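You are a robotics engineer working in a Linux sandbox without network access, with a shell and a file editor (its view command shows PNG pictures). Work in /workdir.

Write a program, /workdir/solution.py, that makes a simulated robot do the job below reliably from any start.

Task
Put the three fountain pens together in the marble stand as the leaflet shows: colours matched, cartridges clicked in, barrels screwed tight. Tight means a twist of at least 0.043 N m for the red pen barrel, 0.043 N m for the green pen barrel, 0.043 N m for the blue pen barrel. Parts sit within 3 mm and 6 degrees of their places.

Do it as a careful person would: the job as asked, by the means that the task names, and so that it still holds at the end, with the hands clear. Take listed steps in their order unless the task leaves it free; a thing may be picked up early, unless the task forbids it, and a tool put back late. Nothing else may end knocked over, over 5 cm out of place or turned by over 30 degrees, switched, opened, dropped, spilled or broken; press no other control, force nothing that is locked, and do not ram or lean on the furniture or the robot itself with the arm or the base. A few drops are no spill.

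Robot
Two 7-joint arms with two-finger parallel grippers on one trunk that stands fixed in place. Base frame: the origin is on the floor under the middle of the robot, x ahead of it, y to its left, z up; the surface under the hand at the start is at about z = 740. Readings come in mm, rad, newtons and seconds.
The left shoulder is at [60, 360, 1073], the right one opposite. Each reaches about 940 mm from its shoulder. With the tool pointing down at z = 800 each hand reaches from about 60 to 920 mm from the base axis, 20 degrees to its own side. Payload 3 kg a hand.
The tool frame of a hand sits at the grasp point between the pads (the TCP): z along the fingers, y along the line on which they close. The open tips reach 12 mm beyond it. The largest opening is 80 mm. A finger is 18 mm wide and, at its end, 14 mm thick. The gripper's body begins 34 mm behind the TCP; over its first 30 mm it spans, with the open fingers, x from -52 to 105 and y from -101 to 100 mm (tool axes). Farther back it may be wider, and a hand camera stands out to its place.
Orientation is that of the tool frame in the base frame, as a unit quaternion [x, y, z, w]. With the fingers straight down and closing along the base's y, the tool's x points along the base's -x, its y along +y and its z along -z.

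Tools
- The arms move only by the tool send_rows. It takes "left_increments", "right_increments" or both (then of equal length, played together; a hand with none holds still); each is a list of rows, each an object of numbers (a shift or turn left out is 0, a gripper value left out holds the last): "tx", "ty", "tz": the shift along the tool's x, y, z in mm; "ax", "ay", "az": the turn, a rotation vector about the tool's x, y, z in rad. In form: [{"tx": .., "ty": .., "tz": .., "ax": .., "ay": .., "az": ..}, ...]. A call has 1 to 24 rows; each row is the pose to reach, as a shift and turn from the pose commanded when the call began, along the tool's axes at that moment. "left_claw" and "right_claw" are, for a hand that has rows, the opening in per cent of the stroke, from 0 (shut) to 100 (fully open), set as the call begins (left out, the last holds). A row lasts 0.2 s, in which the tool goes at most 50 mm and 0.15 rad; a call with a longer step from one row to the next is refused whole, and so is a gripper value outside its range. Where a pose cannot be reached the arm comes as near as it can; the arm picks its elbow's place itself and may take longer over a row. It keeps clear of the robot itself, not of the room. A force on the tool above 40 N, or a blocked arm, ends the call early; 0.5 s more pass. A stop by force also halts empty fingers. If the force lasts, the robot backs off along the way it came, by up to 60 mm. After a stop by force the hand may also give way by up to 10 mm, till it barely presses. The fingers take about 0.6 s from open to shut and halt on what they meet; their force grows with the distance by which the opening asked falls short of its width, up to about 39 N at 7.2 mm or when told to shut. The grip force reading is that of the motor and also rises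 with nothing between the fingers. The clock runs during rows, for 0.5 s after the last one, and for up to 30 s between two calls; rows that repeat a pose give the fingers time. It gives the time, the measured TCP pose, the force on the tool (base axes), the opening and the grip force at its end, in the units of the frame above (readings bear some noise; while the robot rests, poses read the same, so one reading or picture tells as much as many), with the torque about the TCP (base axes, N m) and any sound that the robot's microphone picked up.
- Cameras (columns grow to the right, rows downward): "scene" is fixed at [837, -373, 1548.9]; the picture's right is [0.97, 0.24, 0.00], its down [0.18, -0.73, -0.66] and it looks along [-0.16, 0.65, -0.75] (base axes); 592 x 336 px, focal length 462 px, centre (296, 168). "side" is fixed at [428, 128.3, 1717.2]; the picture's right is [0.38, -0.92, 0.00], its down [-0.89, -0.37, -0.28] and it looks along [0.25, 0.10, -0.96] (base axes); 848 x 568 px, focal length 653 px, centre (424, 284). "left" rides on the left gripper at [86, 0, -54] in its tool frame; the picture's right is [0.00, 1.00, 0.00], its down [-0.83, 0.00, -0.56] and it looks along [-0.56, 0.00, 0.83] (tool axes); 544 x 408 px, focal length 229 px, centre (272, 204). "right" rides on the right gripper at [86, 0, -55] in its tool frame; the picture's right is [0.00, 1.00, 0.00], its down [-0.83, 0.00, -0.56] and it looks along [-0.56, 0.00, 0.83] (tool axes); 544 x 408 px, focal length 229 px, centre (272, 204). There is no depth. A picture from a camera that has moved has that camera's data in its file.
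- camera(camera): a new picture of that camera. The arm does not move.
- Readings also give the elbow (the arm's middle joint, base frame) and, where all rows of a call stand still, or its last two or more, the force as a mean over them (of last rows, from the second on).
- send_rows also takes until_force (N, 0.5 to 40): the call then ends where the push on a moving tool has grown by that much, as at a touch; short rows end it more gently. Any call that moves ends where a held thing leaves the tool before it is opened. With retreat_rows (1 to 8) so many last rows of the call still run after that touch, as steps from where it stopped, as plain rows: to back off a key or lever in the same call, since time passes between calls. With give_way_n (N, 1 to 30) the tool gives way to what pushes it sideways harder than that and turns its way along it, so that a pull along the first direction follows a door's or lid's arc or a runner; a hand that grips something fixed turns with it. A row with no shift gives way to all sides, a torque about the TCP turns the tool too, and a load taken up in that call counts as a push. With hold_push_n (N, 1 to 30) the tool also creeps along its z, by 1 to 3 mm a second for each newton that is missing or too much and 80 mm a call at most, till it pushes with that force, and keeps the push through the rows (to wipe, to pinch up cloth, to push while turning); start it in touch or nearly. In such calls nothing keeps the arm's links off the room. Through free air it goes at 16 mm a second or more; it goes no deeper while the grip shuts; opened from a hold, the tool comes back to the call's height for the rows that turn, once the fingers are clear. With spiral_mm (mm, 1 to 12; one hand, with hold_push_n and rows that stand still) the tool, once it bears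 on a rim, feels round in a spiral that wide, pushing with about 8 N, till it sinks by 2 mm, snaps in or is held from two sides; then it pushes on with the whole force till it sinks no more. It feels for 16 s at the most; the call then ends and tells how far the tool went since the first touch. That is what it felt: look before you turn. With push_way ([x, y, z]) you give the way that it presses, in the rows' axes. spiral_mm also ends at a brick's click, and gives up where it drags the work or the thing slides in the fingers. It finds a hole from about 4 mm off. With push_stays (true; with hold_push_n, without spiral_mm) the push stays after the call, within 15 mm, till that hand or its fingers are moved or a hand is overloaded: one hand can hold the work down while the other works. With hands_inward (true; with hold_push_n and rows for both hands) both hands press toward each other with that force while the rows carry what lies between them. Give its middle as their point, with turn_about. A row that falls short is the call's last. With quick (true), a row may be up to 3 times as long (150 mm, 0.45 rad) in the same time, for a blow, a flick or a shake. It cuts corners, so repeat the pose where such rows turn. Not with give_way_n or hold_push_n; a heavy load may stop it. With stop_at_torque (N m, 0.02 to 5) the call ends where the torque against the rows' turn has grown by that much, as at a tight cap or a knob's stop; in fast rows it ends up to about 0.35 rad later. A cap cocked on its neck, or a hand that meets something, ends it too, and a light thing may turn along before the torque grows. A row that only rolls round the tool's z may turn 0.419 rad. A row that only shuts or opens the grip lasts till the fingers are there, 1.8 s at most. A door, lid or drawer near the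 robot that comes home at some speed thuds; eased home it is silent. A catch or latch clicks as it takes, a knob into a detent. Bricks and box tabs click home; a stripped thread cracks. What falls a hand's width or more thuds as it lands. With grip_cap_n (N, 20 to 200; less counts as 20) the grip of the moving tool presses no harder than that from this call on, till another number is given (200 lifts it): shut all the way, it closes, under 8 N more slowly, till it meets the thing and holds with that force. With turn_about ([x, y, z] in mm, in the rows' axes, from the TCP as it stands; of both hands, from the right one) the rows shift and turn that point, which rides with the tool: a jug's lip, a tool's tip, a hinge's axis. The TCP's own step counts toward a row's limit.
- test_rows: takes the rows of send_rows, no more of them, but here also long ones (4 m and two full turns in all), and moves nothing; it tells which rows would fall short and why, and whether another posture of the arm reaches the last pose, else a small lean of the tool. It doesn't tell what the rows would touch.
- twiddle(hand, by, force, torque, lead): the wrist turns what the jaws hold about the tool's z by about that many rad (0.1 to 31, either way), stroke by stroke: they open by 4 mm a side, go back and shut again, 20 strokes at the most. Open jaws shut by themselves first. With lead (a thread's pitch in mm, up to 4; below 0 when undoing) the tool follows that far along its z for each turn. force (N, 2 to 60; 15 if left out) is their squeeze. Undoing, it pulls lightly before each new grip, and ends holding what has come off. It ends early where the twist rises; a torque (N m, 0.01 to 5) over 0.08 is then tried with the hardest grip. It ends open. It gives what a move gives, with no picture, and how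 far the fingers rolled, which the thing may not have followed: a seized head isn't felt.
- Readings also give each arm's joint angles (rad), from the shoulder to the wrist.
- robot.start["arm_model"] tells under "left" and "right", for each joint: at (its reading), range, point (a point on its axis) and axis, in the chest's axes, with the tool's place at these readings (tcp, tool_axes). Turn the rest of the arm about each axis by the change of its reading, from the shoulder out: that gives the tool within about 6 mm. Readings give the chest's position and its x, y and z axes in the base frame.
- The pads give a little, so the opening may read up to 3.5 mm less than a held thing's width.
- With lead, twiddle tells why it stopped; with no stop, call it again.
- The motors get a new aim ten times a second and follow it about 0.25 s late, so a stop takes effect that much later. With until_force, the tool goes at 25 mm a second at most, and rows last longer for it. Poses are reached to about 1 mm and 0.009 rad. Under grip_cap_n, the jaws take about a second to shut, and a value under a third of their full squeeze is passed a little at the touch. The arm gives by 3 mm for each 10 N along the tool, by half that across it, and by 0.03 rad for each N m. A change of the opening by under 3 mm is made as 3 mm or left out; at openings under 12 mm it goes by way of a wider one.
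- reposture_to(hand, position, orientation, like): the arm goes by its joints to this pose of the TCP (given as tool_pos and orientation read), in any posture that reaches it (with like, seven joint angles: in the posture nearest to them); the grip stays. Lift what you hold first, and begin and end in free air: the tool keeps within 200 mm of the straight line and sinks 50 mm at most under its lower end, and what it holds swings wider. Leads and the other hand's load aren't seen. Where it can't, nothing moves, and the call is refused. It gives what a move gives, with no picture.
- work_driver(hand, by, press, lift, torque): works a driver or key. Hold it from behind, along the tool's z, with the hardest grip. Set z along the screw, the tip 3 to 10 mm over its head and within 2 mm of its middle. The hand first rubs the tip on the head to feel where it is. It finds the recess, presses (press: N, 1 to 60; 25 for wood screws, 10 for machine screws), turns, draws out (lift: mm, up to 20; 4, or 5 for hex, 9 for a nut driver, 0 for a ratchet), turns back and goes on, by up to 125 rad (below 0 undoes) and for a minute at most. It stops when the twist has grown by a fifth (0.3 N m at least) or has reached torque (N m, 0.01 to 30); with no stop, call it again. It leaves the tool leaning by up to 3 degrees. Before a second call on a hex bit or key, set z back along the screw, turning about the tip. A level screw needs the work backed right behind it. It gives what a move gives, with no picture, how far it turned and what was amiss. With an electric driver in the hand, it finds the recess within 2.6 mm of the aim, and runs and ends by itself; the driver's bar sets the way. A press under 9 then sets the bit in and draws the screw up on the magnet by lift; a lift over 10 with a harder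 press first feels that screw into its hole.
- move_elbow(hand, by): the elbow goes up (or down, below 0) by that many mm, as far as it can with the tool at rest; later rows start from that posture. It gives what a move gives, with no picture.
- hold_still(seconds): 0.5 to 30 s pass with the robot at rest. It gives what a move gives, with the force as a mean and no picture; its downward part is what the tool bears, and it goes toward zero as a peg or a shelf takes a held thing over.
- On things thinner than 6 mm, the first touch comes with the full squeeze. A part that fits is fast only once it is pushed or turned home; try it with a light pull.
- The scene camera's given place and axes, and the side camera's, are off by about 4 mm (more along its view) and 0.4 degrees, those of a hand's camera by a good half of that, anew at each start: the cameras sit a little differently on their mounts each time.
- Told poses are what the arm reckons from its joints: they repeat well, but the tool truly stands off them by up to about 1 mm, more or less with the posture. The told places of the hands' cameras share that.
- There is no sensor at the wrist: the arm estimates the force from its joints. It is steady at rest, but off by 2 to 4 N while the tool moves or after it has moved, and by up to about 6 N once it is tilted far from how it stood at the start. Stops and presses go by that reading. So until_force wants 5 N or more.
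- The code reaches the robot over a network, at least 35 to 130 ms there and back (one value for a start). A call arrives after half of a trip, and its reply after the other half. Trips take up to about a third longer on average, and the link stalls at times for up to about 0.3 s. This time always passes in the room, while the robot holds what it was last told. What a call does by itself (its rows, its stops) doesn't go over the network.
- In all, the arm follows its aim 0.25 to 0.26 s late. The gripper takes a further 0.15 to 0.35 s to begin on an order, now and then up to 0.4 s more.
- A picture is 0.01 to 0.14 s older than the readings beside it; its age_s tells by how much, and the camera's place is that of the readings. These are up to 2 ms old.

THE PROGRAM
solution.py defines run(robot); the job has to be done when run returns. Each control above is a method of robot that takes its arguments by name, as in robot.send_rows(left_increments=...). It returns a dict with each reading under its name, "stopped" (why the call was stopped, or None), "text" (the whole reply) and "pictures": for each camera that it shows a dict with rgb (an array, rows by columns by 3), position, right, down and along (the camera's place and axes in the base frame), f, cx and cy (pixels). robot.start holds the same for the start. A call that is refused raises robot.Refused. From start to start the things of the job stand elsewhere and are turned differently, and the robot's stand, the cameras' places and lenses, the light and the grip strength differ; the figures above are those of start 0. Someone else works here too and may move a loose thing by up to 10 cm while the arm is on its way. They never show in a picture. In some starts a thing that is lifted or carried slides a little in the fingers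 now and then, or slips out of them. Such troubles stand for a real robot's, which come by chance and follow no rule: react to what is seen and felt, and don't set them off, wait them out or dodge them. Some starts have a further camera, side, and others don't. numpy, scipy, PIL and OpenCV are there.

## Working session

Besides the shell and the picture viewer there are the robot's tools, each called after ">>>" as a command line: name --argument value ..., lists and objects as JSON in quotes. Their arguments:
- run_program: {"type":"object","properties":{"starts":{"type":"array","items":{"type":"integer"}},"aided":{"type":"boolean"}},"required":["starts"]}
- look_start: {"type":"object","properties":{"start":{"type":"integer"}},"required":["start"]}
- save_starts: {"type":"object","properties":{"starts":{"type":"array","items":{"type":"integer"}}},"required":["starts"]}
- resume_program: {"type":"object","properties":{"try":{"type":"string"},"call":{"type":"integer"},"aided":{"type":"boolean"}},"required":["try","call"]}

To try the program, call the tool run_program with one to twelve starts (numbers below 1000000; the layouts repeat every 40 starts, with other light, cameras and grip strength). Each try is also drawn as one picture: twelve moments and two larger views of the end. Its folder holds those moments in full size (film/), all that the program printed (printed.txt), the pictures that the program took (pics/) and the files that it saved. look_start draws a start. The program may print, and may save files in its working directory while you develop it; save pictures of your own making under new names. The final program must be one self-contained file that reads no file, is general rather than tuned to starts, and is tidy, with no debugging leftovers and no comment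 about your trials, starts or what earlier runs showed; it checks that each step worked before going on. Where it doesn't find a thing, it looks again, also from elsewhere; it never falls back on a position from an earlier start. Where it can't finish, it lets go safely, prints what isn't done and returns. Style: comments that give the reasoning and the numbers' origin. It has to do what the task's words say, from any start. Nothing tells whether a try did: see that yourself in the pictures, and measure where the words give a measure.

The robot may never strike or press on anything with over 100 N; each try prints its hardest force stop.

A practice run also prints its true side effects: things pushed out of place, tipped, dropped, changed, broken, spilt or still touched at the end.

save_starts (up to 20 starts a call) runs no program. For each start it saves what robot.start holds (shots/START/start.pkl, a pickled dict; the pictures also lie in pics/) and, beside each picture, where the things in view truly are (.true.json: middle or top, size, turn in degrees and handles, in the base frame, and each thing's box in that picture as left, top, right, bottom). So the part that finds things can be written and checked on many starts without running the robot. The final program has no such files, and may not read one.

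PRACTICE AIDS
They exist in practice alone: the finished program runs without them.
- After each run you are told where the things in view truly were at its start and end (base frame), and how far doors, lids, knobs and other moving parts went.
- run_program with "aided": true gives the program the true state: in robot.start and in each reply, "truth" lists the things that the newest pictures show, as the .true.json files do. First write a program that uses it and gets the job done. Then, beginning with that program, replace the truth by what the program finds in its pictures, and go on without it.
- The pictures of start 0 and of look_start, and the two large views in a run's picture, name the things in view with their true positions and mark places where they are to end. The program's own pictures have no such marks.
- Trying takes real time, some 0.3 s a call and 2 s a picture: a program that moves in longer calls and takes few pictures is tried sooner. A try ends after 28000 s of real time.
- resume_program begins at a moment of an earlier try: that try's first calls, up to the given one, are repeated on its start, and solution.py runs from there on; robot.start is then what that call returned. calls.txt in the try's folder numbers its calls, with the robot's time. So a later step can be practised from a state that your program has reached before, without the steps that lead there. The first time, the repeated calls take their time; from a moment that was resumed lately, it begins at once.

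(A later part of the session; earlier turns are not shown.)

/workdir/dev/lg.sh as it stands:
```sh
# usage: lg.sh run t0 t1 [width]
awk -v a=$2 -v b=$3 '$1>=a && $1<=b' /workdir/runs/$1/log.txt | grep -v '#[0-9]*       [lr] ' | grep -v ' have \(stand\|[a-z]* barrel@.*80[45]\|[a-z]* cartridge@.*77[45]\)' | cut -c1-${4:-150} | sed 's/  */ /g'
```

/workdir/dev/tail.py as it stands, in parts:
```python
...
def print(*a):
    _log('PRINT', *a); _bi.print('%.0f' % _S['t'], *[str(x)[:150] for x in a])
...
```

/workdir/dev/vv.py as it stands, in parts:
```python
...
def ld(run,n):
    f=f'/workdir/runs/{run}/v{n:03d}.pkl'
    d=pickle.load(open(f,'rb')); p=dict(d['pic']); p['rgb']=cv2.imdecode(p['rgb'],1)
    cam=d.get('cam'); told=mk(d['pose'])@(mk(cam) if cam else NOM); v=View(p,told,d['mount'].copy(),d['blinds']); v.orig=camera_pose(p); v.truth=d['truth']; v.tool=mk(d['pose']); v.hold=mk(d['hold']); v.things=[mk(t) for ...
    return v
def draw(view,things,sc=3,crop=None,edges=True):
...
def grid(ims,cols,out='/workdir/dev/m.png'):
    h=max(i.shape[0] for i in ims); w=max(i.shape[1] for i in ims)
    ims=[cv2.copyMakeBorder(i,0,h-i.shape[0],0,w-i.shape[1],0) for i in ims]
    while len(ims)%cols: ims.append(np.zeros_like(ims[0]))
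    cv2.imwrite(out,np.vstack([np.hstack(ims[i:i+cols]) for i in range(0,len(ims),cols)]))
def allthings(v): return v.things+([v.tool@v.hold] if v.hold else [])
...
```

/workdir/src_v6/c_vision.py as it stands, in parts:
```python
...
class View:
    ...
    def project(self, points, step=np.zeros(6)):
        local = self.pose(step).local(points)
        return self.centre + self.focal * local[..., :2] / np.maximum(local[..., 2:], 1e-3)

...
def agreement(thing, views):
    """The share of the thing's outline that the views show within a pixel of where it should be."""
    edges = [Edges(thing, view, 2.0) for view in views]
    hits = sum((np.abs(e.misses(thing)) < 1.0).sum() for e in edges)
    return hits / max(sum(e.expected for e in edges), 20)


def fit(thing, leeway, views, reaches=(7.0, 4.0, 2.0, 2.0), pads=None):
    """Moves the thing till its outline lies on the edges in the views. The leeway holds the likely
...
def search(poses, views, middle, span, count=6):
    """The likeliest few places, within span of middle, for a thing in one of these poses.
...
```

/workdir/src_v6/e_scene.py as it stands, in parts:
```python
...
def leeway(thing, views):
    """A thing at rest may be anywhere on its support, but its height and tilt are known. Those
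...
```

```bash
cd /workdir && cat src/c_vision.py; cat dev/tail.py
```

```text
# ---------------------------------------------------------------------------------------------
# Seeing

FIXED = 1e-6                        # leeway of a number that is not to be fitted
# A hand camera's error, from the task: about 2.3 mm, more of it along the view, and 0.25 degrees.
MOUNT_LEEWAY = np.array([1.6, 1.6, 3.2, 0.004, 0.004, 0.004])


def sample(image, pixels):
    """The image's values at these points (pixel i has its middle at i + 0.5), 0 outside it."""
    flat = (pixels.reshape(-1, 2) - 0.5).astype(np.float32)
    rows = -(-len(flat) // 1024)    # cv2.remap takes maps of under 32768 a side
    grid = np.resize(flat, (rows, 1024, 2))
    values = cv2.remap(image, grid, None, cv2.INTER_LINEAR)
    return values.reshape(rows * 1024, -1)[:len(flat)].reshape(pixels.shape[:-1] + image.shape[2:])


def camera_pose(picture):
    return Pose(picture['position'], np.transpose([picture[k] for k in ('right', 'down', 'along')]))


class View:
    """One picture. mount is the camera's shift and turn off its told pose, in its own axes;
    it is shared by all pictures of that camera, so a calibration corrects earlier ones too.
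    blinds holds the corners of boxes that block the sight."""

    def __init__(self, picture, told, mount, blinds=()):
        self.told, self.mount = told, mount
        self.focal = picture['f']
        self.centre = np.array([picture['cx'], picture['cy']])
        self.rgb = np.asarray(picture['rgb'], np.float32)
        # Ratios of the channels don't depend on brightness. Table, wood, marble and brass all
        # lie near ln(R/G) + ln(B/G) = 0 with R >= G >= B; each tint runs from 0 at that band's
        # edge to 1 at the paint's own ratio. Adding 8 grey levels quiets the grain in the dark.
        log = np.log(cv2.GaussianBlur(self.rgb, (0, 0), 0.6) + 8.0)
        r, b = log[..., 0] - log[..., 1], log[..., 2] - log[..., 1]
        self.tint = {'red': np.clip((np.minimum(r + b, r) - 0.22) / 0.4, 0, 1),
                     'green': np.clip(np.minimum(-r, -b) / 0.35, 0, 1),
                     'blue': np.clip((np.minimum(b, b - r) - 0.02) / 0.3, 0, 1),
                     'black': -log[..., 1]}
        self.free = np.pad(np.ones(np.subtract(r.shape, 8), np.float32), 4)
        for points in blinds:
            self.blind(points)

    def blind(self, points, margin=0):
        hull = cv2.convexHull(np.clip(self.project(points), -5000, 5000).astype(np.int32))
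        cv2.fillConvexPoly(self.free, hull, 0)
        cv2.polylines(self.free, [hull], True, 0, 1 + 2 * margin)

    def without(self, colour, things):
        """A copy that is blind where these things show that colour, and 2 pixels around."""
        twin = copy.copy(self)
        twin.free = self.free.copy()
        for thing in things:
            for paint, (edge, _, _) in thing.outlines(thing.local(self.pose().place), 2.0):
                if paint == colour and len(edge):
                    twin.blind(thing.carry(edge), 2)
        return twin

    def pose(self, step=np.zeros(6)):
        mount = self.mount + step
        return self.told @ Pose(mount[:3], turn(mount[3:]))

    def project(self, points, step=np.zeros(6)):
        local = self.pose(step).local(points)
        return self.centre + self.focal * local[..., :2] / np.maximum(local[..., 2:], 1e-3)

    def shows(self, pixels):
        return sample(self.free, pixels) > 0.99


class Pads(Pose):
    """The black rubber pads of a hand, with a view of them. They lie as near to its camera as a
    held part does, and their place is known, so they tell where the camera sits."""
    # A pad's corners as the camera sees them, in tool axes with y counted from the pad's face.
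    CORNERS = np.array([(9.6, 1.5, 8.9), (9.6, 9.0, 8.9), (9.6, 9.0, -5.0), (-9.6, 9.0, -5.0), (-9.6, 1.5, -5.0)])

    def __init__(self, tool, opening, view):
        super().__init__(tool.place, tool.axes)
        self.view = view
        starts, ends = self.CORNERS[:-1] + opening / 2 * Y, self.CORNERS[1:] + opening / 2 * Y
        edge = starts + np.linspace(0.2, 0.8, 10)[:, None, None] * (ends - starts)
        one = np.reshape([edge, edge + 0.01 * (ends - starts), 0.9 * edge + 0.1 * starts.mean(0)], (3, -1, 3))
        self.outline = np.concatenate([one, one * [1, -1, 1]], axis=1)

    def outlines(self, eye, spacing):
        return [('black', self.outline)]

    def guess_mount(self):
        """Shifts the camera so that the pads are darkest inside their outline and lightest around it."""
        view = self.view
        view.mount[:] = 0
        edge, _, inside = self.carry(self.outline)
        shifts = np.array(list(itertools.product(np.arange(-4, 4.1, 0.5), repeat=3))) * MOUNT_LEEWAY[:3]
        inner, outer = (sample(view.tint['black'], view.project(points - (shifts @ view.told.axes.T)[:, None]))
                        for points in (inside, 2 * edge - inside))
        view.mount[:3] = shifts[np.argmax((inner - outer).sum(1))]


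class Edges:
    """Where a view shows the edge of a thing's colour, searched across the expected outline."""

    def __init__(self, thing, view, reach):
        self.view = view
        eye = thing.local(view.pose().place)
        spacing = max(1.0, 1.5 * norm(eye) / view.focal)
        offsets = np.arange(-reach - 2.0, reach + 2.1, 0.5)
        points, normals, found, self.expected = [], [], [], 0
        for colour, local in thing.outlines(eye, spacing):
            if not local.size:
                continue
            edge, along, inside = view.project(thing.carry(local))
            keep = view.shows(edge) & (np.abs(along - edge).sum(1) > 1e-6)
            if not keep.any():
                continue
            self.expected += keep.sum()
            edge, tangent = edge[keep], unit((along - edge)[keep])
            normal = tangent[:, ::-1] * [1, -1]
            normal *= np.where(((edge - inside[keep]) * normal).sum(1) < 0, -1, 1)[:, None]
            # The colour ends where the tint drops most, the nearer place winning a tie.
            tint = sample(view.tint[colour], edge[:, None] + offsets[:, None] * normal[:, None])
            drop = tint[:, :-8] - tint[:, 8:]
            steep = tint[:, 3:-5] - tint[:, 5:-3]
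            best = np.argmax(drop + steep - 0.3 * np.abs(offsets[4:-4]) / reach, axis=1)
            good = drop[np.arange(len(best)), best] > 0.3
            rough = edge + offsets[4:-4][best, None] * normal
            # The tint's edge shifts with the background's brightness. The half-way mix of the
            # two sides' colours doesn't, and the sum of the mix across the edge gives its place.
            cut = sample(view.rgb, rough[:, None] + np.linspace(-2.5, 2.5, 11)[:, None] * normal[:, None])
            inner, outer = cut[:, :2].mean(1), cut[:, -2:].mean(1)
            contrast = inner - outer
            mix = ((cut - outer[:, None]) * contrast[:, None]).sum(2) / ((contrast ** 2).sum(1)[:, None] + 1)
            shift = 0.5 * np.clip(mix[:, 2:-2], 0, 1).sum(1) - 1.75
            points.append(local[0][keep][good])
            normals.append(normal[good])
            found.append((rough + shift[:, None] * normal)[good])
        self.points, self.normals, self.found = (
            np.concatenate(a) if a else np.zeros((0, n))
            for a, n in ((points, 3), (normals, 2), (found, 2)))

    def misses(self, thing, camera_step=np.zeros(6)):
        """How many pixels the thing's outline lies outside each edge that was found."""
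        pixels = self.view.project(thing.carry(self.points), camera_step)
        return ((pixels - self.found) * self.normals).sum(1)


def agreement(thing, views):
    """The share of the thing's outline that the views show within a pixel of where it should be."""
    edges = [Edges(thing, view, 2.0) for view in views]
    hits = sum((np.abs(e.misses(thing)) < 1.0).sum() for e in edges)
    return hits / max(sum(e.expected for e in edges), 20)


def fit(thing, leeway, views, reaches=(7.0, 4.0, 2.0, 2.0), pads=None):
    """Moves the thing till its outline lies on the edges in the views. The leeway holds the likely
    error of each of the six numbers of Thing.moved. Given the Pads of the views' hand, it fits
    the camera's mount as well."""
    leeway = np.concatenate([leeway, MOUNT_LEEWAY])
    step = np.concatenate([np.zeros(6), views[0].mount])
    free = np.arange(12 if pads else 6)
    nudges = np.diag(([0.05] * 3 + [5e-4] * 3) * 2)[free]

    def misses(nudge):
        now = thing.moved(step[:6] + nudge[:6])
        return np.concatenate([e.misses(now, nudge[6:]) for e in edges] + [e.misses(pads, nudge[6:]) for e in fixed])

    for reach in reaches:
        edges = [Edges(thing.moved(step[:6]), view, reach) for view in views]
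        fixed = [Edges(pads, pads.view, reach)] if pads else []
        for _ in range(3):
            miss = misses(np.zeros(12))
            slope = np.array([(misses(nudge) - miss) / nudge.sum() for nudge in nudges])
            # Cauchy weights shed hidden and wrong edges. Neighbouring edge points err alike,
            # so each counts as if it were off by 1.5 pixels.
            weighted = slope / (1 + (miss / (0.3 * reach)) ** 2) / 1.5 ** 2
            prior = np.diag(leeway[free] ** -2.0)
            change = np.zeros(12)
            change[free] = -np.linalg.solve(prior + weighted @ slope.T, prior @ step[free] + weighted @ miss)
            step += change
            views[0].mount += change[6:]
    return thing.moved(step[:6])


def likeness(thing, places, views):
    """For each of the places: how much more the thing's colour shows inside its outline than
    beside it if it stood there. It is the mean over the views that show the place, of which
    there must be two if there are two views."""
    scores, shown = [], []
    for view in views:
        inner, outer = [], []
        for colour, offset, profile in thing.shapes():
            middles = places + thing.axes @ offset
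            (s0, r0), (s1, _) = profile[0], profile[-1]
            if thing.kind == 'stand':
                around = np.array([turn(UP * a)[:, 0] for a in np.arange(8) * np.pi / 4])
                inside, beside = (middles[:, None] + r * around for r in (r0 - 3.0, r0 + 5.0))
            else:
                along = np.array([*np.linspace(s0 + 2, s1 - 2, 6), s0 - 9, s1 + 9])
                core = middles[:, None] + along[:, None] * thing.axis
                aside = unit(np.cross(thing.axis, core - view.pose().place) + 1e-9)
                front = core + r0 * np.cross(thing.axis, aside)
                inside, ends = front[:, :6], np.stack([front[:, 6], core[:, 7]], axis=1)
                aside = aside[:, :6] * (RADIUS[thing.kind] + 3.0)
                beside = np.concatenate([core[:, :6] + aside, core[:, :6] - aside, ends, ends], axis=1)
            inner.append(sample(view.tint[colour], view.project(inside)).mean(1))
            outer.append(sample(view.tint[colour], view.project(beside)).mean(1))
        scores.append(np.mean(inner, 0) - np.mean(outer, 0) - np.std(inner, 0))
        shown.append(view.shows(view.project(places)))
    count = np.sum(shown, axis=0)
    return np.sum(np.multiply(scores, shown), axis=0) / np.maximum(count, 1) * (count >= min(2, len(views)))


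def search(poses, views, middle, span, count=6):
    """The likeliest few places, within span of middle, for a thing in one of these poses.
    Each pose is a Thing at the right height. Drawings on the leaflet fall away where there
    are two views, as they don't lie at that height in both."""
    steps = np.arange(-span, span, 2.5)
    grid = np.stack(np.meshgrid(steps + middle[0], steps + middle[1], [0.0]), -1).reshape(-1, 3)
    colour, _, profile = poses[0].shapes()[len(poses[0].shapes()) // 2]
    near = [cv2.dilate(view.tint[colour], np.ones((15, 15) if poses[0].kind == 'stand' else (3, 3)))
            for view in views]
    core = 0.2 * profile[0][0] + 0.8 * profile[-1][0]   # lower down, a glossy part mirrors the rack
    found, spots = [], {}
    for pose in poses:
        height = round(pose.at(core)[2], 1)
        if height not in spots:     # only where that place on it falls on its colour
            hits = sum(sample(image, view.project(grid + height * UP)) > 0.5
                       for image, view in zip(near, views))
            spots[height] = grid[hits >= min(2, len(views))] + height * UP
        if len(spots[height]):
            places = spots[height] - core * pose.axis
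            score = likeness(pose, places, views)
            found += [(score[i], pose, places[i]) for i in np.argsort(-score)[:40] if score[i] > 0.2]
    best = []
    for score, pose, place in sorted(found, key=lambda item: -item[0]):
        if len(best) < count and all(norm(place - b.place) > 8 or pose.axis @ b.axis < 0 for b in best):
            best.append(pose.put(place, pose.axes))
    return best





# ======================= development logging =======================
import pickle as _pk, time as _tm, traceback as _tb, builtins as _bi
_L = open('log.txt', 'w'); _S = dict(n=0, t=0.0, job=None, truth={}, calls=0)
np.set_printoptions(suppress=True, precision=1, linewidth=200)
def _log(*a):
    _bi.print('%6.1f #%d' % (_S['t'], _S['calls']), *a, file=_L, flush=True)
def print(*a):
    _log('PRINT', *a); _bi.print('%.0f' % _S['t'], *[str(x)[:150] for x in a])
def _fmt(x):
    if isinstance(x, Thing): return f'{x}@{x.place}/{(x.axis*100).round()}'
    if isinstance(x, Pose): return f'{x.place} z{(x.axis*100).round()} x{(x.axes[:,0]*100).round()}'
    if isinstance(x, (list, tuple)): return '[' + ', '.join(_fmt(y) for y in x[:4]) + (']' if len(x) < 5 else f'..{len(x)}]')
    if isinstance(x, float): return '%.2f' % x
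    if isinstance(x, View): return 'v%d' % getattr(x, 'n', 0)
    return str(x)[:60] if not callable(x) else 'fn'
_call = Arm.call
def _c(self, control, goal, **k):
    _S['calls'] += 1
    _call(self, control, goal, **k)
    r = _S['last']; _S['t'] = r['time']
    ex = [l for l in r['text'].split('\n') if not l.startswith(('left_', 'right_', 'chest', 'time', 'left joints', 'right joints'))]
    o = {a: (len(b) if 'incr' in a else b) for a, b in k.items() if a not in ('position', 'like', 'orientation', 'hand', 'push_way')}
    _log('     ', self.hand[0], control[:4], list(o.values()), _fmt(self.pose), 'F', self.force, 'Mz', r[self.hand + '_moment'][2], 'w', self.opening, 'elb', r[self.hand + '_elbow'][1], 'q4 %.2f' % self.joints[3], *[e[:140] for e in ex])
Arm.call = _c
_follow = Arm.follow
def _f(self, poses, **o):
    r = _follow(self, poses, **o)
    if r and 'hold_push_n' not in o and 'left_claw' not in o and 'right_claw' not in o:
        _E.write('f %s %s %s\n' % (self.hand, ' '.join('%.2f' % v for v in self.pose.place - poses[-1].place), _S['calls'])); _E.flush()
    return r
Arm.follow = _f; _E = open('errs.txt', 'w')
_rep = Arm.reposture
def _rp(self, goal, joints):
    _rep(self, goal, joints); _E.write('r %s %s %s\n' % (self.hand, ' '.join('%.2f' % v for v in self.pose.place - goal.place), _S['calls']))
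Arm.reposture = _rp
_read = Arm.read
def _r(self, reply):
    _S['last'] = reply; _read(self, reply)
Arm.read = _r
_NAMES = {'section': 'nib section', 'cartridge': 'ink cartridge', 'barrel': 'pen barrel'}
def _true(t):
    return _S['truth'].get('marble pen stand' if t.kind == 'stand' else f'{t.colour} {_NAMES[t.kind]}')
def _err(t):
    x = _true(t)
    return '' if not x else f"ERR {t.place - x['centre']} true {x['centre']} tilt {x['tilt']} yaw {x['yaw']}"
def _look(self):
    _S['calls'] += 1
    r = self.robot.camera(camera=self.hand); p = r['pictures'][self.hand]
    _S['truth'] = {x['name']: x for x in r.get('truth') or []}
    bl = self.pose.carry(corners(hand_boxes(self.opening)[:5]))
    v = View(p, self.pose @ self.camera, self.mount, bl); _S['n'] += 1; v.n = _S['n']
    q = dict(p); ok, q['rgb'] = cv2.imencode('.png', np.asarray(p['rgb'], np.uint8))
    sc = _S['job'].scene
    def d(t): return t and dict(t.__dict__)
    _pk.dump(dict(pic=q, cam=d(self.camera), truth=_S['truth'], mount=self.mount.copy(), blinds=bl, pose=d(self.pose), hold=d(self.hold), opening=self.opening,
                  things=[d(t) for t in sc.things()], hand=self.hand, call=_S['calls']), open('v%03d.pkl' % v.n, 'wb'))
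    _log('   look', self.hand, 'v%d' % v.n)
    return v
Arm.look = _look
def _wrap(owner, name, after=None, quiet=False):
    f = getattr(owner, name) if owner else globals()[name]
    def g(*a, **k):
        if not quiet: _log(name, *[_fmt(x) for x in a[1:]])
        t0 = _tm.process_time(); r = f(*a, **k)
        if after: after(r, a)
        elif not owner: _log('  ->', name, _fmt(r), '%.1fs' % (_tm.process_time() - t0))
        return r
    if owner: setattr(owner, name, g)
    else: globals()[name] = g
for _n in 'survey pick hand_over insert click let_go screw press seek examine pull_stand put_down'.split(): _wrap(Job, _n)
for _n in 'plan_fetch plan_stroke plan_meeting plan_drag plan_regrip'.split(): _wrap(None, _n, quiet=True)
_wrap(Job, 'calibrate', lambda r, a: _log('  mount', a[1].mount[:3], a[1].mount[3:] / DEGREE * 10))
_wrap(Scene, 'adopt', lambda r, a: [_log('  have', _fmt(t), 'found' * (t.name in r), 'fallen' * t.fallen, _err(t)) for t in a[0].things() if t.name in a[1] or len(a[1]) > 1], quiet=True)
_wrap(Job, 'barrel_height', lambda r, a: _log('  height', a[1], '%.2f' % r, 'sunk %.2f' % (a[0].unscrewed.get(a[1], r) - r)), quiet=True)
_wrap(Job, 'mouth', lambda r, a: _log('  mouth', r, 'off', r - a[0].scene.seat(a[1]).place), quiet=True)
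_wrap(Job, 'take_up', lambda r, a: _log('  took', _fmt(a[1].hold)), quiet=True)
_wrap(Job, 'check_hold', lambda r, a: _log('  hold', _fmt(r), 'agree %.2f' % agreement(a[1].pose @ r, [a[2]]), _err(a[1].pose @ r)), quiet=True)
_confirm = confirm
def confirm(thing, views):
    r = _confirm(thing, views)
    if len(views) == 1 and hasattr(views[0], 'n'):
        s = r or fit(thing, leeway(thing, views), views)
        _log('  confirm', 'OK' if r else 'NO', _fmt(s), 'moved', s.place - thing.place, 'a %.2f l %.2f' % (agreement(s, views), likeness(s, s.place[None], views)[0]), _err(s))
    return r
_init = Job.__init__
def _i(self, robot):
    _S['job'] = self; _init(self, robot)
Job.__init__ = _i
_run = run
def run(robot):
    t0 = _tm.time()
    try:
        _run(robot)
    except Exception:
        _log(_tb.format_exc()); _bi.print(_tb.format_exc()[-600:])
    _bi.print('end t=%.0f calls=%d pics=%d real=%.0f cpu=%.0f' % (_S['t'], _S['calls'], _S['n'], _tm.time() - t0, _tm.process_time()))
```

```bash
cd /workdir && awk '$1>=335 && $1<=400' runs/035_start1109/log.txt | cut -c1-220
```

```text
 338.0 #184       l send [1, np.float64(32.5)] [615.1  -8.3 933.1] z[   0.    0. -100.] x[-81. -59.  -0.] F [-0.3 -0.8 -0.5] Mz -0.09 w 26.4 elb 215.9 q4 1.73
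 339.3 #185       l repo [] [639.4 -98.  909.9] z[ 18.  11. -98.] x[-85. -49. -21.] F [ 0.9  0.6 -1. ] Mz 0.18 w 26.4 elb 164.9 q4 1.44
 339.3 #186    look left v39
 339.3 #186   confirm OK green cartridge@[651.1 -90.9 775.3]/[ -0.   0. 100.] moved [0.3 0.2 0. ] a 0.80 l 1.00 
 339.3 #186   confirm OK green cartridge@[651.1 -90.9 775.4]/[ -0.   0. 100.] moved [-0. -0.  0.] a 0.80 l 1.00 
 343.9 #187       l send [4, 8.0] [650.2 -91.4 827.1] z[ 18.  11. -98.] x[-85. -49. -21.] F [ 1.9 -0.7  0. ] Mz 0.26 w 26.4 elb 153.0 q4 1.41
 343.9 #188    look left v40
 343.9 #188   confirm OK green cartridge@[646.1 -93.9 775.4]/[  0.  -0. 100.] moved [-5.  -3.   0.1] a 0.90 l 0.83 
 345.9 #189       l send [4, 8.0] [645.4 -94.3 803.3] z[ 18.  11. -98.] x[-85. -49. -21.] F [2.1 0.2 0.6] Mz 0.28 w 26.4 elb 148.0 q4 1.41
 347.1 #190       l send [1, 0.0] [645.5 -94.3 803. ] z[ 18.  11. -98.] x[-85. -49. -21.] F [2.2 0.2 0.6] Mz 0.29 w 6.4 elb 148.1 q4 1.41
 347.1 #190   took green cartridge@[ 5.1  0.  27.2]/[-21.  -0. -98.]
 349.3 #191       l send [8] [644.9 -94.  953.5] z[ 18.  11. -98.] x[-85. -49. -21.] F [ 1.  -2.  -0.9] Mz 0.06 w 6.4 elb 173.9 q4 1.40
 349.3 #191 insert left hand [742.1 186.4 874. ] z[ 21.   0. -98.] x[-98.   0. -21.]
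 350.9 #192       l repo [] [690.7  44.9 968.4] z[ 18.   4. -98.] x[-95. -25. -18.] F [ 2.1 -1.1 -0.4] Mz 0.12 w 6.0 elb 235.9 q4 1.66
 352.4 #193       l repo [] [741.9 186.8 953.8] z[ 21.   0. -98.] x[-98.   0. -21.] F [ 1.6 -2.3  0.7] Mz 0.19 w 6.0 elb 281.0 q4 1.74
 352.4 #194    look left v41
 352.4 #194   took green cartridge@[-5.4  0.  44.4]/[ 14.  -0. -99.]
 352.4 #194   hold green cartridge@[-5.4 -0.  44.4]/[ 14.  -0. -99.] agree 1.00 
 352.4 #194 hand_over left hand [[-21.00, 1.57], [-23.00, 1.57], [-25.00, 1.57], [0.00, 1.57]..8]
 352.4 #194   -> plan_meeting [ 640.   281.  1080.8] z[ -0. -14. -99.] x[ -0. -99.  14.] 1.3s
 356.0 #195       l send [1] [742.3 186.6 966.8] z[ 21.  -0. -98.] x[-98.  -0. -21.] F [ 0.7 -2.2 -1.6] Mz 0.11 w 6.0 elb 282.7 q4 1.73
 358.7 #196       l repo [] [ 640.2  281.5 1080.3] z[ -0. -14. -99.] x[ -0. -99.  14.] F [ 0.7 -2.3 -0.5] Mz -0.11 w 6.0 elb 343.0 q4 1.92
 359.5 #197       r send [1, 32.5] [ 450.  -300.3 1083.3] z[  -1.    0. -100.] x[-100.   -0.    1.] F [ 0.  -0.5 -1.1] Mz 0.12 w 26.0 elb -336.8 q4 2.52
 361.4 #198       r repo [] [ 496.6  -91.6 1045.8] z[-13.  61. -78.] x[-83. -50. -25.] F [ 0.1 -1.7 -1.8] Mz 0.04 w 26.0 elb -345.1 q4 2.33
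 363.4 #199       r repo [] [ 559.9   78.4 1034. ] z[-13.  92. -36.] x[-50. -38. -78.] F [ 1.2 -2.7  0.6] Mz -0.01 w 26.0 elb -258.0 q4 1.97
 365.2 #200       r repo [] [ 639.8  217.5 1014.7] z[  0. 100.   0.] x[  -0.    0. -100.] F [-0.1 -2.5 -0.8] Mz 0.08 w 26.0 elb -183.0 q4 1.46
 368.2 #201       r send [7, 8.0] [ 639.8  276.9 1014.5] z[  0. 100.   0.] x[  -0.    0. -100.] F [-0.4 -4.   0.6] Mz -0.2 w 26.0 elb -158.0 q4 1.24
 369.2 #202       r send [1, 0.0] [ 639.8  276.9 1014.4] z[  0. 100.   0.] x[  -0.    0. -100.] F [-0.3 -3.9  0.7] Mz -0.19 w 0.0 elb -158.0 q4 1.24
 370.4 #203       r send [1, 32.5] [ 639.8  276.9 1014.4] z[  0. 100.   0.] x[  -0.    0. -100.] F [-0.3 -4.   0.7] Mz -0.19 w 26.0 elb -158.0 q4 1.24
 371.6 #204       r send [2] [ 639.6  217.5 1015.1] z[  1. 100.   0.] x[  -0.    0. -100.] F [ 0.6 -3.7  0.8] Mz -0.07 w 26.0 elb -182.1 q4 1.46
 371.6 #204 PRINT the right hand shut to 0.0 mm, not on the green cartridge
 372.4 #205       l send [1, 0.0] [ 639.8  281.1 1080.8] z[ -0. -14. -99.] x[ -0. -99.  14.] F [-0.5 -2.2 -0.5] Mz 0.01 w 6.0 elb 342.8 q4 1.92
 373.2 #206       l send [1] [ 639.8  281.1 1080.8] z[ -0. -14. -99.] x[ -0. -99.  14.] F [-0.5 -2.2 -0.4] Mz 0.01 w 6.0 elb 342.8 q4 1.92
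 374.1 #207       r send [1, 32.5] [ 639.6  217.3 1014. ] z[  1. 100.   0.] x[  -0.    0. -100.] F [-0.1 -3.   1.2] Mz -0.05 w 26.0 elb -182.0 q4 1.46
 374.9 #208       r send [1] [ 639.6  217.3 1014. ] z[  0. 100.   0.] x[  -0.    0. -100.] F [ 0.1 -2.8  1.3] Mz -0.02 w 26.0 elb -182.0 q4 1.46
 374.9 #208 hand_over left hand [[-21.00, 1.57], [-23.00, 1.57], [-25.00, 1.57], [0.00, 1.57]..8]
 374.9 #208   -> plan_meeting [ 640.   281.  1080.8] z[ -0. -14. -99.] x[ -0. -99.  14.] 1.1s
 377.8 #209       r send [1, 32.5] [ 639.6  217.3 1014. ] z[  0. 100.   0.] x[  -0.    0. -100.] F [-0.2 -2.7  1.2] Mz -0.05 w 26.0 elb -182.0 q4 1.46
 378.7 #210       r send [1] [ 639.5  217.2 1015.2] z[  0. 100.   0.] x[  -0.    0. -100.] F [-0.2 -2.4  0.8] Mz -0.12 w 26.0 elb -182.3 q4 1.46
 379.5 #211       r repo [] [ 639.5  217.2 1015.1] z[  0. 100.   0.] x[  -0.    0. -100.] F [-0.2 -2.1  1. ] Mz -0.12 w 26.0 elb -182.3 q4 1.46
 382.7 #212       r send [7, 8.0] [ 639.3  276.5 1015.2] z[  0. 100.   0.] x[  -0.    0. -100.] F [-0.2 -1.9  0.4] Mz 0.16 w 26.0 elb -157.9 q4 1.24
 383.7 #213       r send [1, 0.0] [ 639.2  276.8 1015.1] z[  0. 100.   0.] x[  -0.    0. -100.] F [-0.4 -1.8  0.4] Mz 0.09 w 0.0 elb -156.9 q4 1.24
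 384.9 #214       r send [1, 32.5] [ 639.2  276.8 1015.1] z[  0. 100.   0.] x[  -0.    0. -100.] F [-0.3 -1.7  0.5] Mz 0.11 w 26.0 elb -156.9 q4 1.24
 385.9 #215       r send [2] [ 639.1  216.9 1015.5] z[  1. 100.   0.] x[  -0.    0. -100.] F [ 0.2 -2.   0.2] Mz -0.25 w 26.0 elb -185.0 q4 1.47
 385.9 #215 PRINT the right hand shut to 0.0 mm, not on the green cartridge
 386.8 #216       l send [1, 0.0] [ 639.9  281.  1080.7] z[ -0. -14. -99.] x[ -0. -99.  14.] F [-0.4 -2.7 -0.8] Mz 0.02 w 6.0 elb 342.8 q4 1.92
 387.6 #217       l send [1] [ 639.9  281.  1080.7] z[ -0. -14. -99.] x[ -0. -99.  14.] F [-0.4 -2.8 -0.8] Mz 0.01 w 6.0 elb 342.8 q4 1.92
 388.4 #218       r send [1, 32.5] [ 639.2  216.9 1015.4] z[  0. 100.   0.] x[  -0.    0. -100.] F [ 0.7 -2.   0.5] Mz -0.21 w 26.0 elb -185.0 q4 1.46
 389.2 #219       r send [1] [ 639.2  216.8 1015.4] z[  0. 100.   0.] x[  -0.    0. -100.] F [ 0.6 -1.9  0.8] Mz -0.22 w 26.0 elb -185.0 q4 1.46
 389.2 #219 survey
 391.1 #220       r repo [] [ 558.7   77.3 1032.5] z[-13.  92. -37.] x[-48. -39. -79.] F [-0.6 -1.3 -0.6] Mz -0.1 w 26.0 elb -258.0 q4 1.97
 393.1 #221       r repo [] [ 496.9  -93.5 1044.4] z[-13.  60. -79.] x[-82. -51. -26.] F [ 0.  -1.2 -0.3] Mz 0.08 w 26.0 elb -344.9 q4 2.33
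 395.1 #222       r repo [] [ 449.4 -300.2 1083.3] z[  -0.   -0. -100.] x[-100.    1.   -0.] F [ 1.8 -0.2 -0.9] Mz 0.02 w 26.0 elb -341.1 q4 2.52
 398.0 #223       l repo [] [ 577.8  228.2 1140.8] z[   0.    0. -100.] x[-97.  24.   0.] F [ 2.9 -1.1 -1.7] Mz -0.08 w 6.0 elb 349.0 q4 1.98
 398.0 #224    look left v42
```

```bash
cd /workdir && cat dev/vv.py; sh dev/lg.sh 035_start1109 395 560 170; sh dev/lg.sh 035_start1113 300 450 170
```

```text
import sys,glob,pickle,time
exec(''.join(open('/workdir/src/'+f).read() for f in ('a_head.py','b_kit.py','c_vision.py','d_arm.py','e_scene.py')))
np.set_printoptions(suppress=True,precision=2,linewidth=200)
def mk(d):
    if not d: return None
    t=Thing.__new__(Thing) if 'kind' in d else Pose.__new__(Pose); t.__dict__.update(d); return t
NOM=Pose([85.65,0,-54.6],np.array([[0,1,0],[-.8269,0,-.5624],[-.5624,0,.8269]]).T)
def ld(run,n):
    f=f'/workdir/runs/{run}/v{n:03d}.pkl'
    d=pickle.load(open(f,'rb')); p=dict(d['pic']); p['rgb']=cv2.imdecode(p['rgb'],1)
    cam=d.get('cam'); told=mk(d['pose'])@(mk(cam) if cam else NOM); v=View(p,told,d['mount'].copy(),d['blinds']); v.orig=camera_pose(p); v.truth=d['truth']; v.tool=mk(d['pose']); v.hold=mk(d['hold']); v.things=[mk(t) for t in d['things']]; [(t.__dict__.setdefault('fallen',False),t.__dict__.setdefault('examined',False)) for t in v.things]; v.opening=d['opening']; v.hand=d['hand']; v.n=n
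    return v
def draw(view,things,sc=3,crop=None,edges=True):
    im=cv2.resize(view.rgb[...,::-1].astype(np.uint8),None,fx=sc,fy=sc,interpolation=cv2.INTER_CUBIC)
    for t in things:
        e=Edges(t,view,2.0)
        eye=t.local(view.pose().place)
        for c,o,pr in t.shapes():
            for p in view.project(t.place+(outline(pr,eye-o,1.0)[0]+o)@t.axes.T):
                if abs(p).max()<2000: cv2.circle(im,tuple((p*sc).astype(int).tolist()),1,(255,255,0),-1)
        if edges:
          for p in e.found: cv2.circle(im,tuple((p*sc).astype(int).tolist()),1,(0,255,255),-1)
    if crop: im=im[crop[1]*sc:crop[3]*sc,crop[0]*sc:crop[2]*sc].copy()
    cv2.putText(im,'v%d'%view.n,(4,16),0,0.5,(0,255,255),1)
    return im
def grid(ims,cols,out='/workdir/dev/m.png'):
    h=max(i.shape[0] for i in ims); w=max(i.shape[1] for i in ims)
    ims=[cv2.copyMakeBorder(i,0,h-i.shape[0],0,w-i.shape[1],0) for i in ims]
    while len(ims)%cols: ims.append(np.zeros_like(ims[0]))
    cv2.imwrite(out,np.vstack([np.hstack(ims[i:i+cols]) for i in range(0,len(ims),cols)]))
def allthings(v): return v.things+([v.tool@v.hold] if v.hold else [])
if __name__=='__main__':
    run=sys.argv[1]; cols=int(sys.argv[2]); sc=int(sys.argv[3]); crop=list(map(int,sys.argv[4].split(',')))
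    V=[ld(run,int(n)) for n in sys.argv[5:]]
    grid([draw(v,allthings(v),sc,crop) for v in V],cols)
 398.0 #224 look left v42
 400.3 #226 look left v43
 404.7 #229 look left v44
 404.7 #229 have red barrel@[691.8 -63. 806. ]/[ 0. -0. 100.] found 
 404.7 #229 have green barrel@[633. 17. 806.]/[ -0. -0. 100.] found 
 404.7 #229 have blue barrel@[662.7 -23.9 806. ]/[ 0. 0. 100.] found 
 404.7 #229 have red cartridge@[621.7 -49.9 776. ]/[ -0. -0. 100.] found 
 404.7 #229 have blue cartridge@[740.6 118.8 847. ]/[ 0. 0. 100.] 
 404.7 #229 have red section@[744.7 254.8 798. ]/[ 0. 0. 100.] 
 404.7 #229 have green section@[742.7 186.8 798. ]/[ 0. 0. 100.] 
 404.7 #229 have blue section@[740.6 118.8 798. ]/[ 0. 0. 100.] 
 404.7 #229 hand_over left hand [[-21.00, 1.57], [-23.00, 1.57], [-25.00, 1.57], [0.00, 1.57]..8]
 404.7 #229 -> plan_meeting [ 640. 281. 1080.8] z[ -0. -14. -99.] x[ -0. -99. 14.] 1.0s
 427.0 #239 PRINT the right hand shut to 0.0 mm, not on the green cartridge
 430.3 #243 put_down left hand
 453.5 #252 seek [cartridge, green]
 456.0 #254 look left v45
 458.6 #256 look left v46
 461.2 #258 look left v47
 461.2 #258 have green cartridge@[605.8 139.2 744.5]/[ 89. -45. 0.] found fallen 
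 461.2 #258 pick [cartridge, green]
 461.2 #258 -> plan_fetch [left hand, [ 7. -0. 0.] z[-100. 0. -0.] x[ 0. -0. -100.]] 0.9s
 467.2 #261 look left v48
 467.2 #261 confirm OK green cartridge@[604.9 139. 744.5]/[ 90. -44. 0.] moved [-0.9 -0.2 -0. ] a 0.95 l 1.00 
 467.2 #261 confirm OK green cartridge@[604.9 139. 744.4]/[ 90. -44. 0.] moved [ 0. -0. -0.] a 0.95 l 1.00 
 473.8 #263 look left v49
 473.8 #263 confirm NO green cartridge@[604. 139.9 744.3]/[ 89. -45. 0.] moved [-0.9 0.9 -0.2] a 0.31 l 0.68 
 473.8 #263 PRINT the green cartridge is not where it was
 477.8 #267 survey
 479.3 #269 look left v50
 481.5 #271 look left v51
 485.9 #274 look left v52
 485.9 #274 have blue cartridge@[741.4 118.3 846.3]/[ 0. 0. 100.] 
 485.9 #274 have red section@[745.6 254.2 797.3]/[ 0. 0. 100.] 
 485.9 #274 have green section@[743.5 186.3 797.3]/[ 0. 0. 100.] 
 485.9 #274 have blue section@[741.4 118.3 797.3]/[ 0. 0. 100.] 
 485.9 #274 seek [cartridge, green]
 490.3 #276 look left v53
 493.0 #278 look left v54
 495.6 #280 look left v55
 500.3 #283 look left v56
 504.2 #286 look left v57
 508.6 #289 look left v58
 512.2 #291 look left v59
 514.5 #293 look left v60
 518.9 #296 look left v61
 523.8 #299 look left v62
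 526.1 #301 look left v63
 530.5 #304 look left v64
 532.6 #306 look left v65
 534.9 #308 look left v66
 539.3 #311 look left v67
 543.6 #314 look left v68
 546.6 #316 look left v69
 551.0 #319 look left v70
 551.0 #319 PRINT the green cartridge is nowhere to be seen
 555.0 #323 survey
 557.2 #325 look left v71
 559.5 #327 look left v72
 300.7 #163 took red cartridge@[ 9.7 -0. 25.1]/[-41. 0. -91.]
 302.7 #164 insert left hand [775.5 -83.1 872.3] z[ 35. -20. -91.] x[-79. 46. -41.]
 306.4 #167 look left v33
 306.4 #167 took red cartridge@[-1.7 0. 42.9]/[ -0. -0. -100.]
 306.4 #167 hold red cartridge@[-1.7 0.1 42.9]/[ -0. -0. -100.] agree 0.81 
 306.4 #167 hand_over left hand [[-21.00, 1.57], [-23.00, 1.57], [-25.00, 1.57], [0.00, 1.57]..8]
 306.4 #167 -> plan_meeting [ 680. 201.7 1051.9] z[ 0. -0. -100.] x[ -0. 100. -0.] 0.9s
 325.7 #178 PRINT the right hand shut to 0.0 mm, not on the red cartridge
 329.5 #182 hand_over left hand [[-21.00, 1.57], [-23.00, 1.57], [-25.00, 1.57], [0.00, 1.57]..8]
 329.5 #182 -> plan_meeting [ 680. 201.7 1051.9] z[ 0. -0. -100.] x[ -0. 100. -0.] 0.9s
 339.9 #189 PRINT the right hand shut to 0.0 mm, not on the red cartridge
 342.9 #193 survey
 351.1 #198 look left v34
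 353.2 #200 look left v35
 357.4 #203 look left v36
 357.4 #203 have red barrel@[673. 48.7 806.5]/[ -0. 0. 100.] found 
 357.4 #203 have green barrel@[625.6 136.8 806.5]/[ -0. 0. 100.] found 
 357.4 #203 have blue barrel@[649.9 92.8 806.5]/[ -0. 0. 100.] found 
 357.4 #203 have green cartridge@[630. 25.8 776.5]/[ -0. -0. 100.] found 
 357.4 #203 have blue cartridge@[582. 112.4 776.5]/[ -0. 0. 100.] found 
 357.4 #203 have red section@[777. -83.4 798.5]/[ 0. 0. 100.] 
 357.4 #203 have green section@[777.2 -15.4 798.5]/[ 0. 0. 100.] 
 357.4 #203 have blue section@[777.4 52.6 798.5]/[ 0. 0. 100.] 
 357.4 #203 hand_over left hand [[-21.00, 1.57], [-23.00, 1.57], [-25.00, 1.57], [0.00, 1.57]..8]
 357.4 #203 -> plan_meeting [ 680. 201.7 1051.9] z[ 0. -0. -100.] x[ -0. 100. -0.] 1.1s
 376.6 #212 PRINT the right hand shut to 0.0 mm, not on the red cartridge
 379.7 #216 put_down left hand
 399.4 #224 seek [cartridge, red]
 400.6 #226 look left v37
 403.1 #228 look left v38
 405.7 #230 look left v39
 405.7 #230 have red cartridge@[658.5 256.3 745. ]/[ 37. -93. -1.] found fallen 
 405.7 #230 pick [cartridge, red]
 405.7 #230 -> plan_fetch [left hand, [ 6.6 -0. 0. ] z[-100. 0. -0.] x[ 0. -0. -100.]] 1.4s
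 414.7 #234 look left v40
 414.7 #234 confirm OK red cartridge@[657.8 257.1 745. ]/[ 36. -93. -1.] moved [-0.7 0.8 -0. ] a 0.96 l 0.94 
 414.7 #234 confirm OK red cartridge@[657.8 257.1 744.9]/[ 36. -93. -1.] moved [ 0. -0. -0.] a 0.96 l 0.94 
 420.0 #236 look left v41
 420.0 #236 confirm OK red cartridge@[657.8 257.6 744.7]/[ 36. -93. -1.] moved [-0. 0.5 -0.3] a 0.72 l 0.97 
 422.9 #238 took red cartridge@[ 0. -0. 9.]/[-100. 0. 0.]
 424.8 #239 hand_over left hand [[-21.00, 1.57], [-23.00, 1.57], [-25.00, 1.57], [0.00, 1.57]..8]
 424.8 #239 -> plan_meeting [ 643.1 88.5 1009. ] z[-34. -94. 0.] x[ -0. -0. -100.] 0.9s
 444.7 #250 PRINT the right hand shut to 0.0 mm, not on the red cartridge
 444.7 #251 PRINT the red cartridge has slipped out of the left hand
 447.4 #253 survey
```

```bash
cd /workdir/dev && python3 - <<'E'
from vv import *
ims=[]
for run,ns in (('035_start1109',(39,40,41,42)),('035_start1113',(31,32,33,34))):
    for n in ns:
        v=ld(run,n); ims.append(draw(v,allthings(v),2,(170,110,370,330)))
grid(ims,4)
E
```

```text
(no output)
```

View /workdir/dev/m.png

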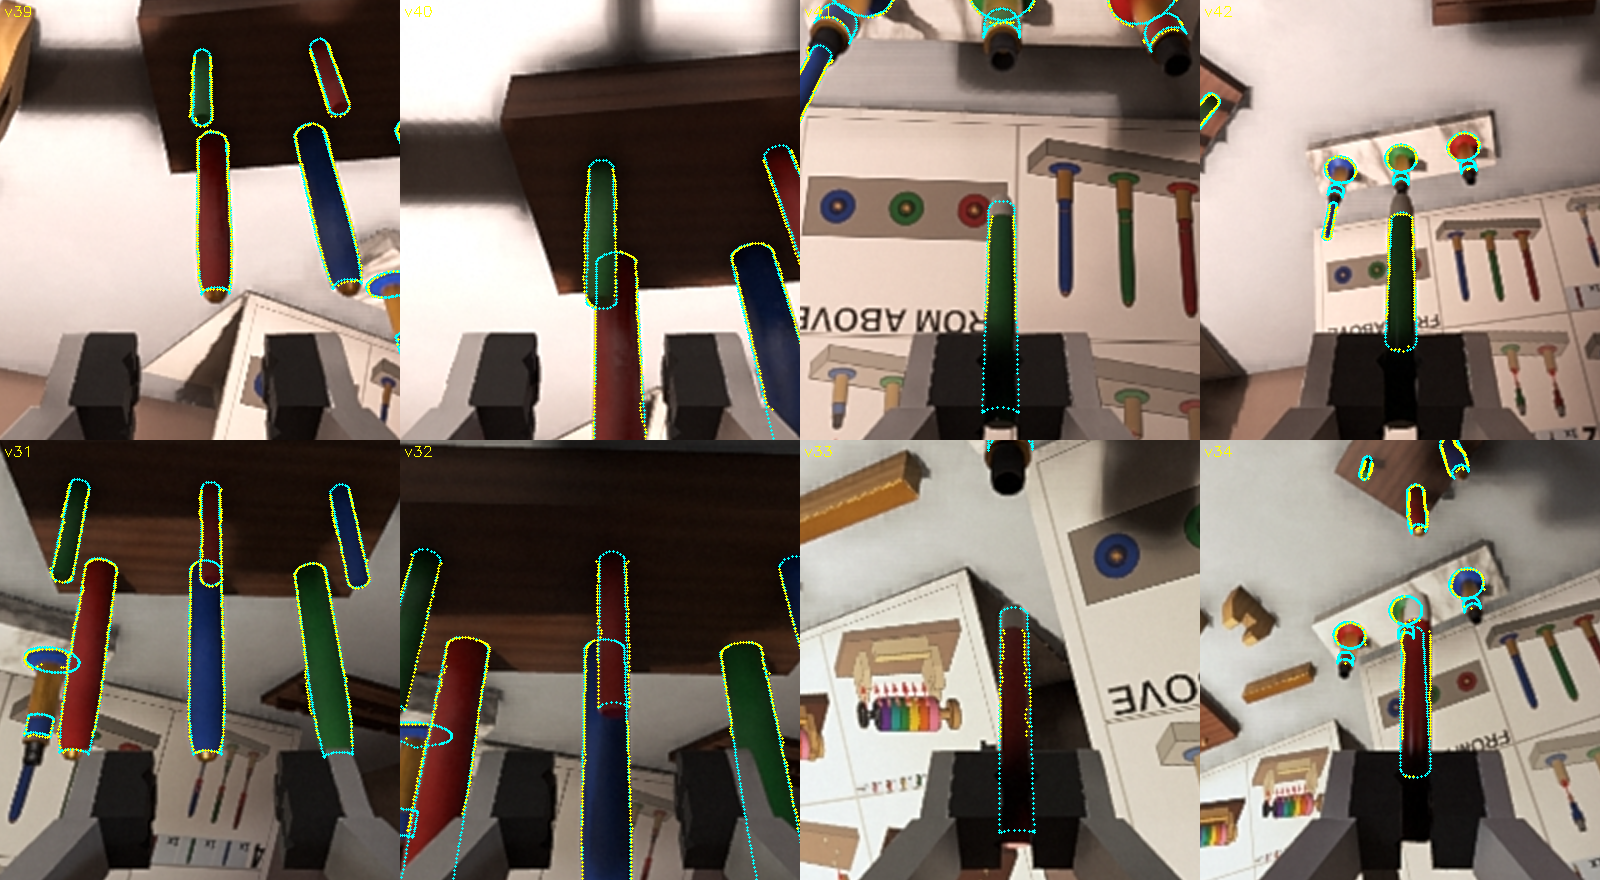

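```bash
cd /workdir/dev && sh lg.sh 035_start1113 280 303 170; python3 - <<'E'
from vv import *
ims=[]
for run,ns,name in (('035_start1109',(39,40),('cartridge','green')),('035_start1113',(31,32),('cartridge','red'))):
    for n in ns:
        v=ld(run,n); t=[t for t in v.things if t.name==name][0]
        s=fit(t,leeway(t,[v]),[v]); print(n,t.place,s.place,agreement(t,[v]),agreement(s,[v]))
        c=v.project(t.place).astype(int)
        crop=(c[0]-25,c[1]-50,c[0]+25,c[1]+60)
        ims+= [draw(v,[],7,crop)] if n in (40,32) else []
        ims.append(draw(v,[s],7,crop))
grid(ims,6)
E
grep -h "confirm OK.*\(cartridge\|barrel\)@.*\(77[0-9]\|80[0-9]\)\.[0-9]*\]/.*moved" /workdir/runs/03[3-5]*/log.txt | python3 -c "
import sys,re,numpy as np
L=[]
for l in sys.stdin:
    m=re.search(r'moved \[(.*?)\]',l); v=np.array(m.group(1).split(),float); L.append((np.hypot(*v[:2]),l.strip()[:150]))
L.sort(reverse=True); print(len(L))
for a,l in L[:25]: print('%.1f'%a,l)
"
```

```text
 285.4 #153 let_go left hand [section, blue]
 286.4 #155 look left v30
 286.4 #155 confirm OK blue section@[777.8 51.9 797.3]/[ 1. -0. 100.] moved [ 0.2 -0.3 0.7] a 0.59 l 0.88 
 287.6 #156 pick [cartridge, red]
 287.6 #156 -> plan_fetch [left hand, [-1.2 -0.7 27.1] z[ 35. 20. -91.] x[-79. -46. -41.]] 1.3s
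 293.7 #159 look left v31
 293.7 #159 confirm OK red cartridge@[605.6 69.3 775.5]/[ -0. 0. 100.] moved [0.4 0.5 0. ] a 0.99 l 0.99 
 293.7 #159 confirm OK red cartridge@[605.5 69.2 775.5]/[ -0. 0. 100.] moved [-0.1 -0. 0. ] a 0.99 l 0.99 
 297.6 #161 look left v32
 297.6 #161 confirm OK red cartridge@[598.4 64.9 774.6]/[ -0. 0. 100.] moved [-7.2 -4.3 0. ] a 0.74 l 0.82 
 300.7 #163 took red cartridge@[ 9.7 -0. 25.1]/[-41. 0. -91.]
 302.7 #164 insert left hand [775.5 -83.1 872.3] z[ 35. -20. -91.] x[-79. 46. -41.]
39 [650.84 -91.1  775.3 ] [651.11 -90.87 775.34] 0.8513513513513513 0.7972972972972973
40 [651.07 -90.89 775.3 ] [646.11 -93.87 775.39] 0.6122448979591837 0.8979591836734694
31 [605.23  68.8  775.47] [605.6   69.27 775.48] 0.9883720930232558 0.9880952380952381
32 [605.55  69.25 774.57] [598.37  64.92 774.57] 0.7708333333333334 0.7395833333333334
442
8.6 627.7 #345   confirm OK blue barrel@[719.7  18.6 805.9]/[  1.  -0. 100.] moved [-3.9  7.7  0.1] a 0.87 l 1.00
8.4 297.6 #161   confirm OK red cartridge@[598.4  64.9 774.6]/[ -0.   0. 100.] moved [-7.2 -4.3  0. ] a 0.74 l 0.82
6.2 331.9 #188   confirm OK green cartridge@[746.2 -94.1 775.8]/[ -0.  -0. 100.] moved [6.2 0.1 0.1] a 0.88 l 1.00
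5.8 343.9 #188   confirm OK green cartridge@[646.1 -93.9 775.4]/[  0.  -0. 100.] moved [-5.  -3.   0.1] a 0.90 l 0.83
3.9 361.3 #205   confirm OK green cartridge@[568.7  38.4 776.9]/[ -0.   1. 100.] moved [-3.1 -2.3  0. ] a 0.99 l 0.90
3.2 566.3 #322   confirm OK green cartridge@[630.5  25.7 775.4]/[ -1.   1. 100.] moved [ 3.   1.1 -0. ] a 0.90 l 1.00
3.0 361.9 #201   confirm OK blue cartridge@[642.3  76.9 774.6]/[ -1.  -0. 100.] moved [ 0.9 -2.9 -0.1] a 0.98 l 0.90
2.9 754.6 #422   confirm OK red barrel@[ 740.2 -106.   805.3]/[  0.  -0. 100.] moved [ 0.4  2.9 -0.1] a 0.85 l 1.00
2.9 289.2 #160   confirm OK green cartridge@[605.8  88.  775.5]/[ -0.   0. 100.] moved [-2.8 -0.7  0. ] a 1.00 l 0.90
2.9 398.4 #227   confirm OK blue cartridge@[573.2 139.  776.9]/[ -0.   0. 100.] moved [-2.8 -0.6 -0. ] a 1.00 l 1.00
2.7 297.1 #161   confirm OK red cartridge@[618.3  35.9 775.3]/[ -0.  -1. 100.] moved [ 2.3 -1.5  0.2] a 0.85 l 0.98
2.7 357.5 #202   confirm OK blue cartridge@[612.2 194.4 774.9]/[ -0.   0. 100.] moved [ 1.5 -2.2 -0.1] a 0.86 l 0.90
2.5 390.7 #225   confirm OK blue barrel@[743.2 -56.3 805.2]/[  0.   0. 100.] moved [ 1.4  2.1 -0.2] a 0.88 l 1.00
2.5 327.0 #186   confirm OK green cartridge@[740.  -94.2 775.7]/[ -0.  -0. 100.] moved [-2.5  0.1 -0. ] a 0.99 l 0.91
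2.4 323.1 #182   confirm OK green cartridge@[601.6  71.4 775.4]/[ -0.   0. 100.] moved [-1.7 -1.7  0. ] a 0.97 l 1.00
2.3 401.2 #230   confirm OK green cartridge@[690.5 -46.3 775.5]/[  0.  -0. 100.] moved [-2.3 -0.3  0.1] a 0.99 l 1.00
2.3 561.2 #317   confirm OK green barrel@[746.6  -6.3 805.3]/[ -1.   1. 100.] moved [ 1.4  1.8 -0. ] a 0.80 l 0.95
2.2 436.2 #249   confirm OK blue cartridge@[ 603.8 -223.8  776.5]/[  0.  -0. 100.] moved [-2. -1.  0.] a 1.00 l 1.00
2.2 561.4 #320   confirm OK green cartridge@[627.5  24.6 775.8]/[ -0.   0. 100.] moved [-2.1 -0.7 -0. ] a 0.95 l 0.91
2.2 340.6 #185   confirm OK red cartridge@[708.1 113.2 774.8]/[  0.   0. 100.] moved [ 2.  -0.8  0.1] a 0.98 l 0.98
2.1 293.1 #159   confirm OK red cartridge@[615.9  37.4 774.6]/[ -0.  -0. 100.] moved [ 1.9 -1.   0. ] a 0.90 l 0.97
2.1 885.1 #462   confirm OK red barrel@[653.1  67.3 806.1]/[  1.  -0. 100.] moved [-1.5  1.5  0.1] a 0.94 l 1.00
2.1 313.5 #178   confirm OK green cartridge@[586.8  33.5 774.6]/[ -0.   0. 100.] moved [1.8 1.1 0.2] a 0.91 l 1.00
2.1 293.6 #162   confirm OK green cartridge@[607.9  88.2 774.8]/[ -0.   0. 100.] moved [2.1 0.2 0.1] a 1.00 l 1.00
2.1 576.6 #314   confirm OK green barrel@[658.5 181.5 804.6]/[ -0.  -0. 100.] moved [ 0.1  2.1 -0. ] a 0.91 l 0.98
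```

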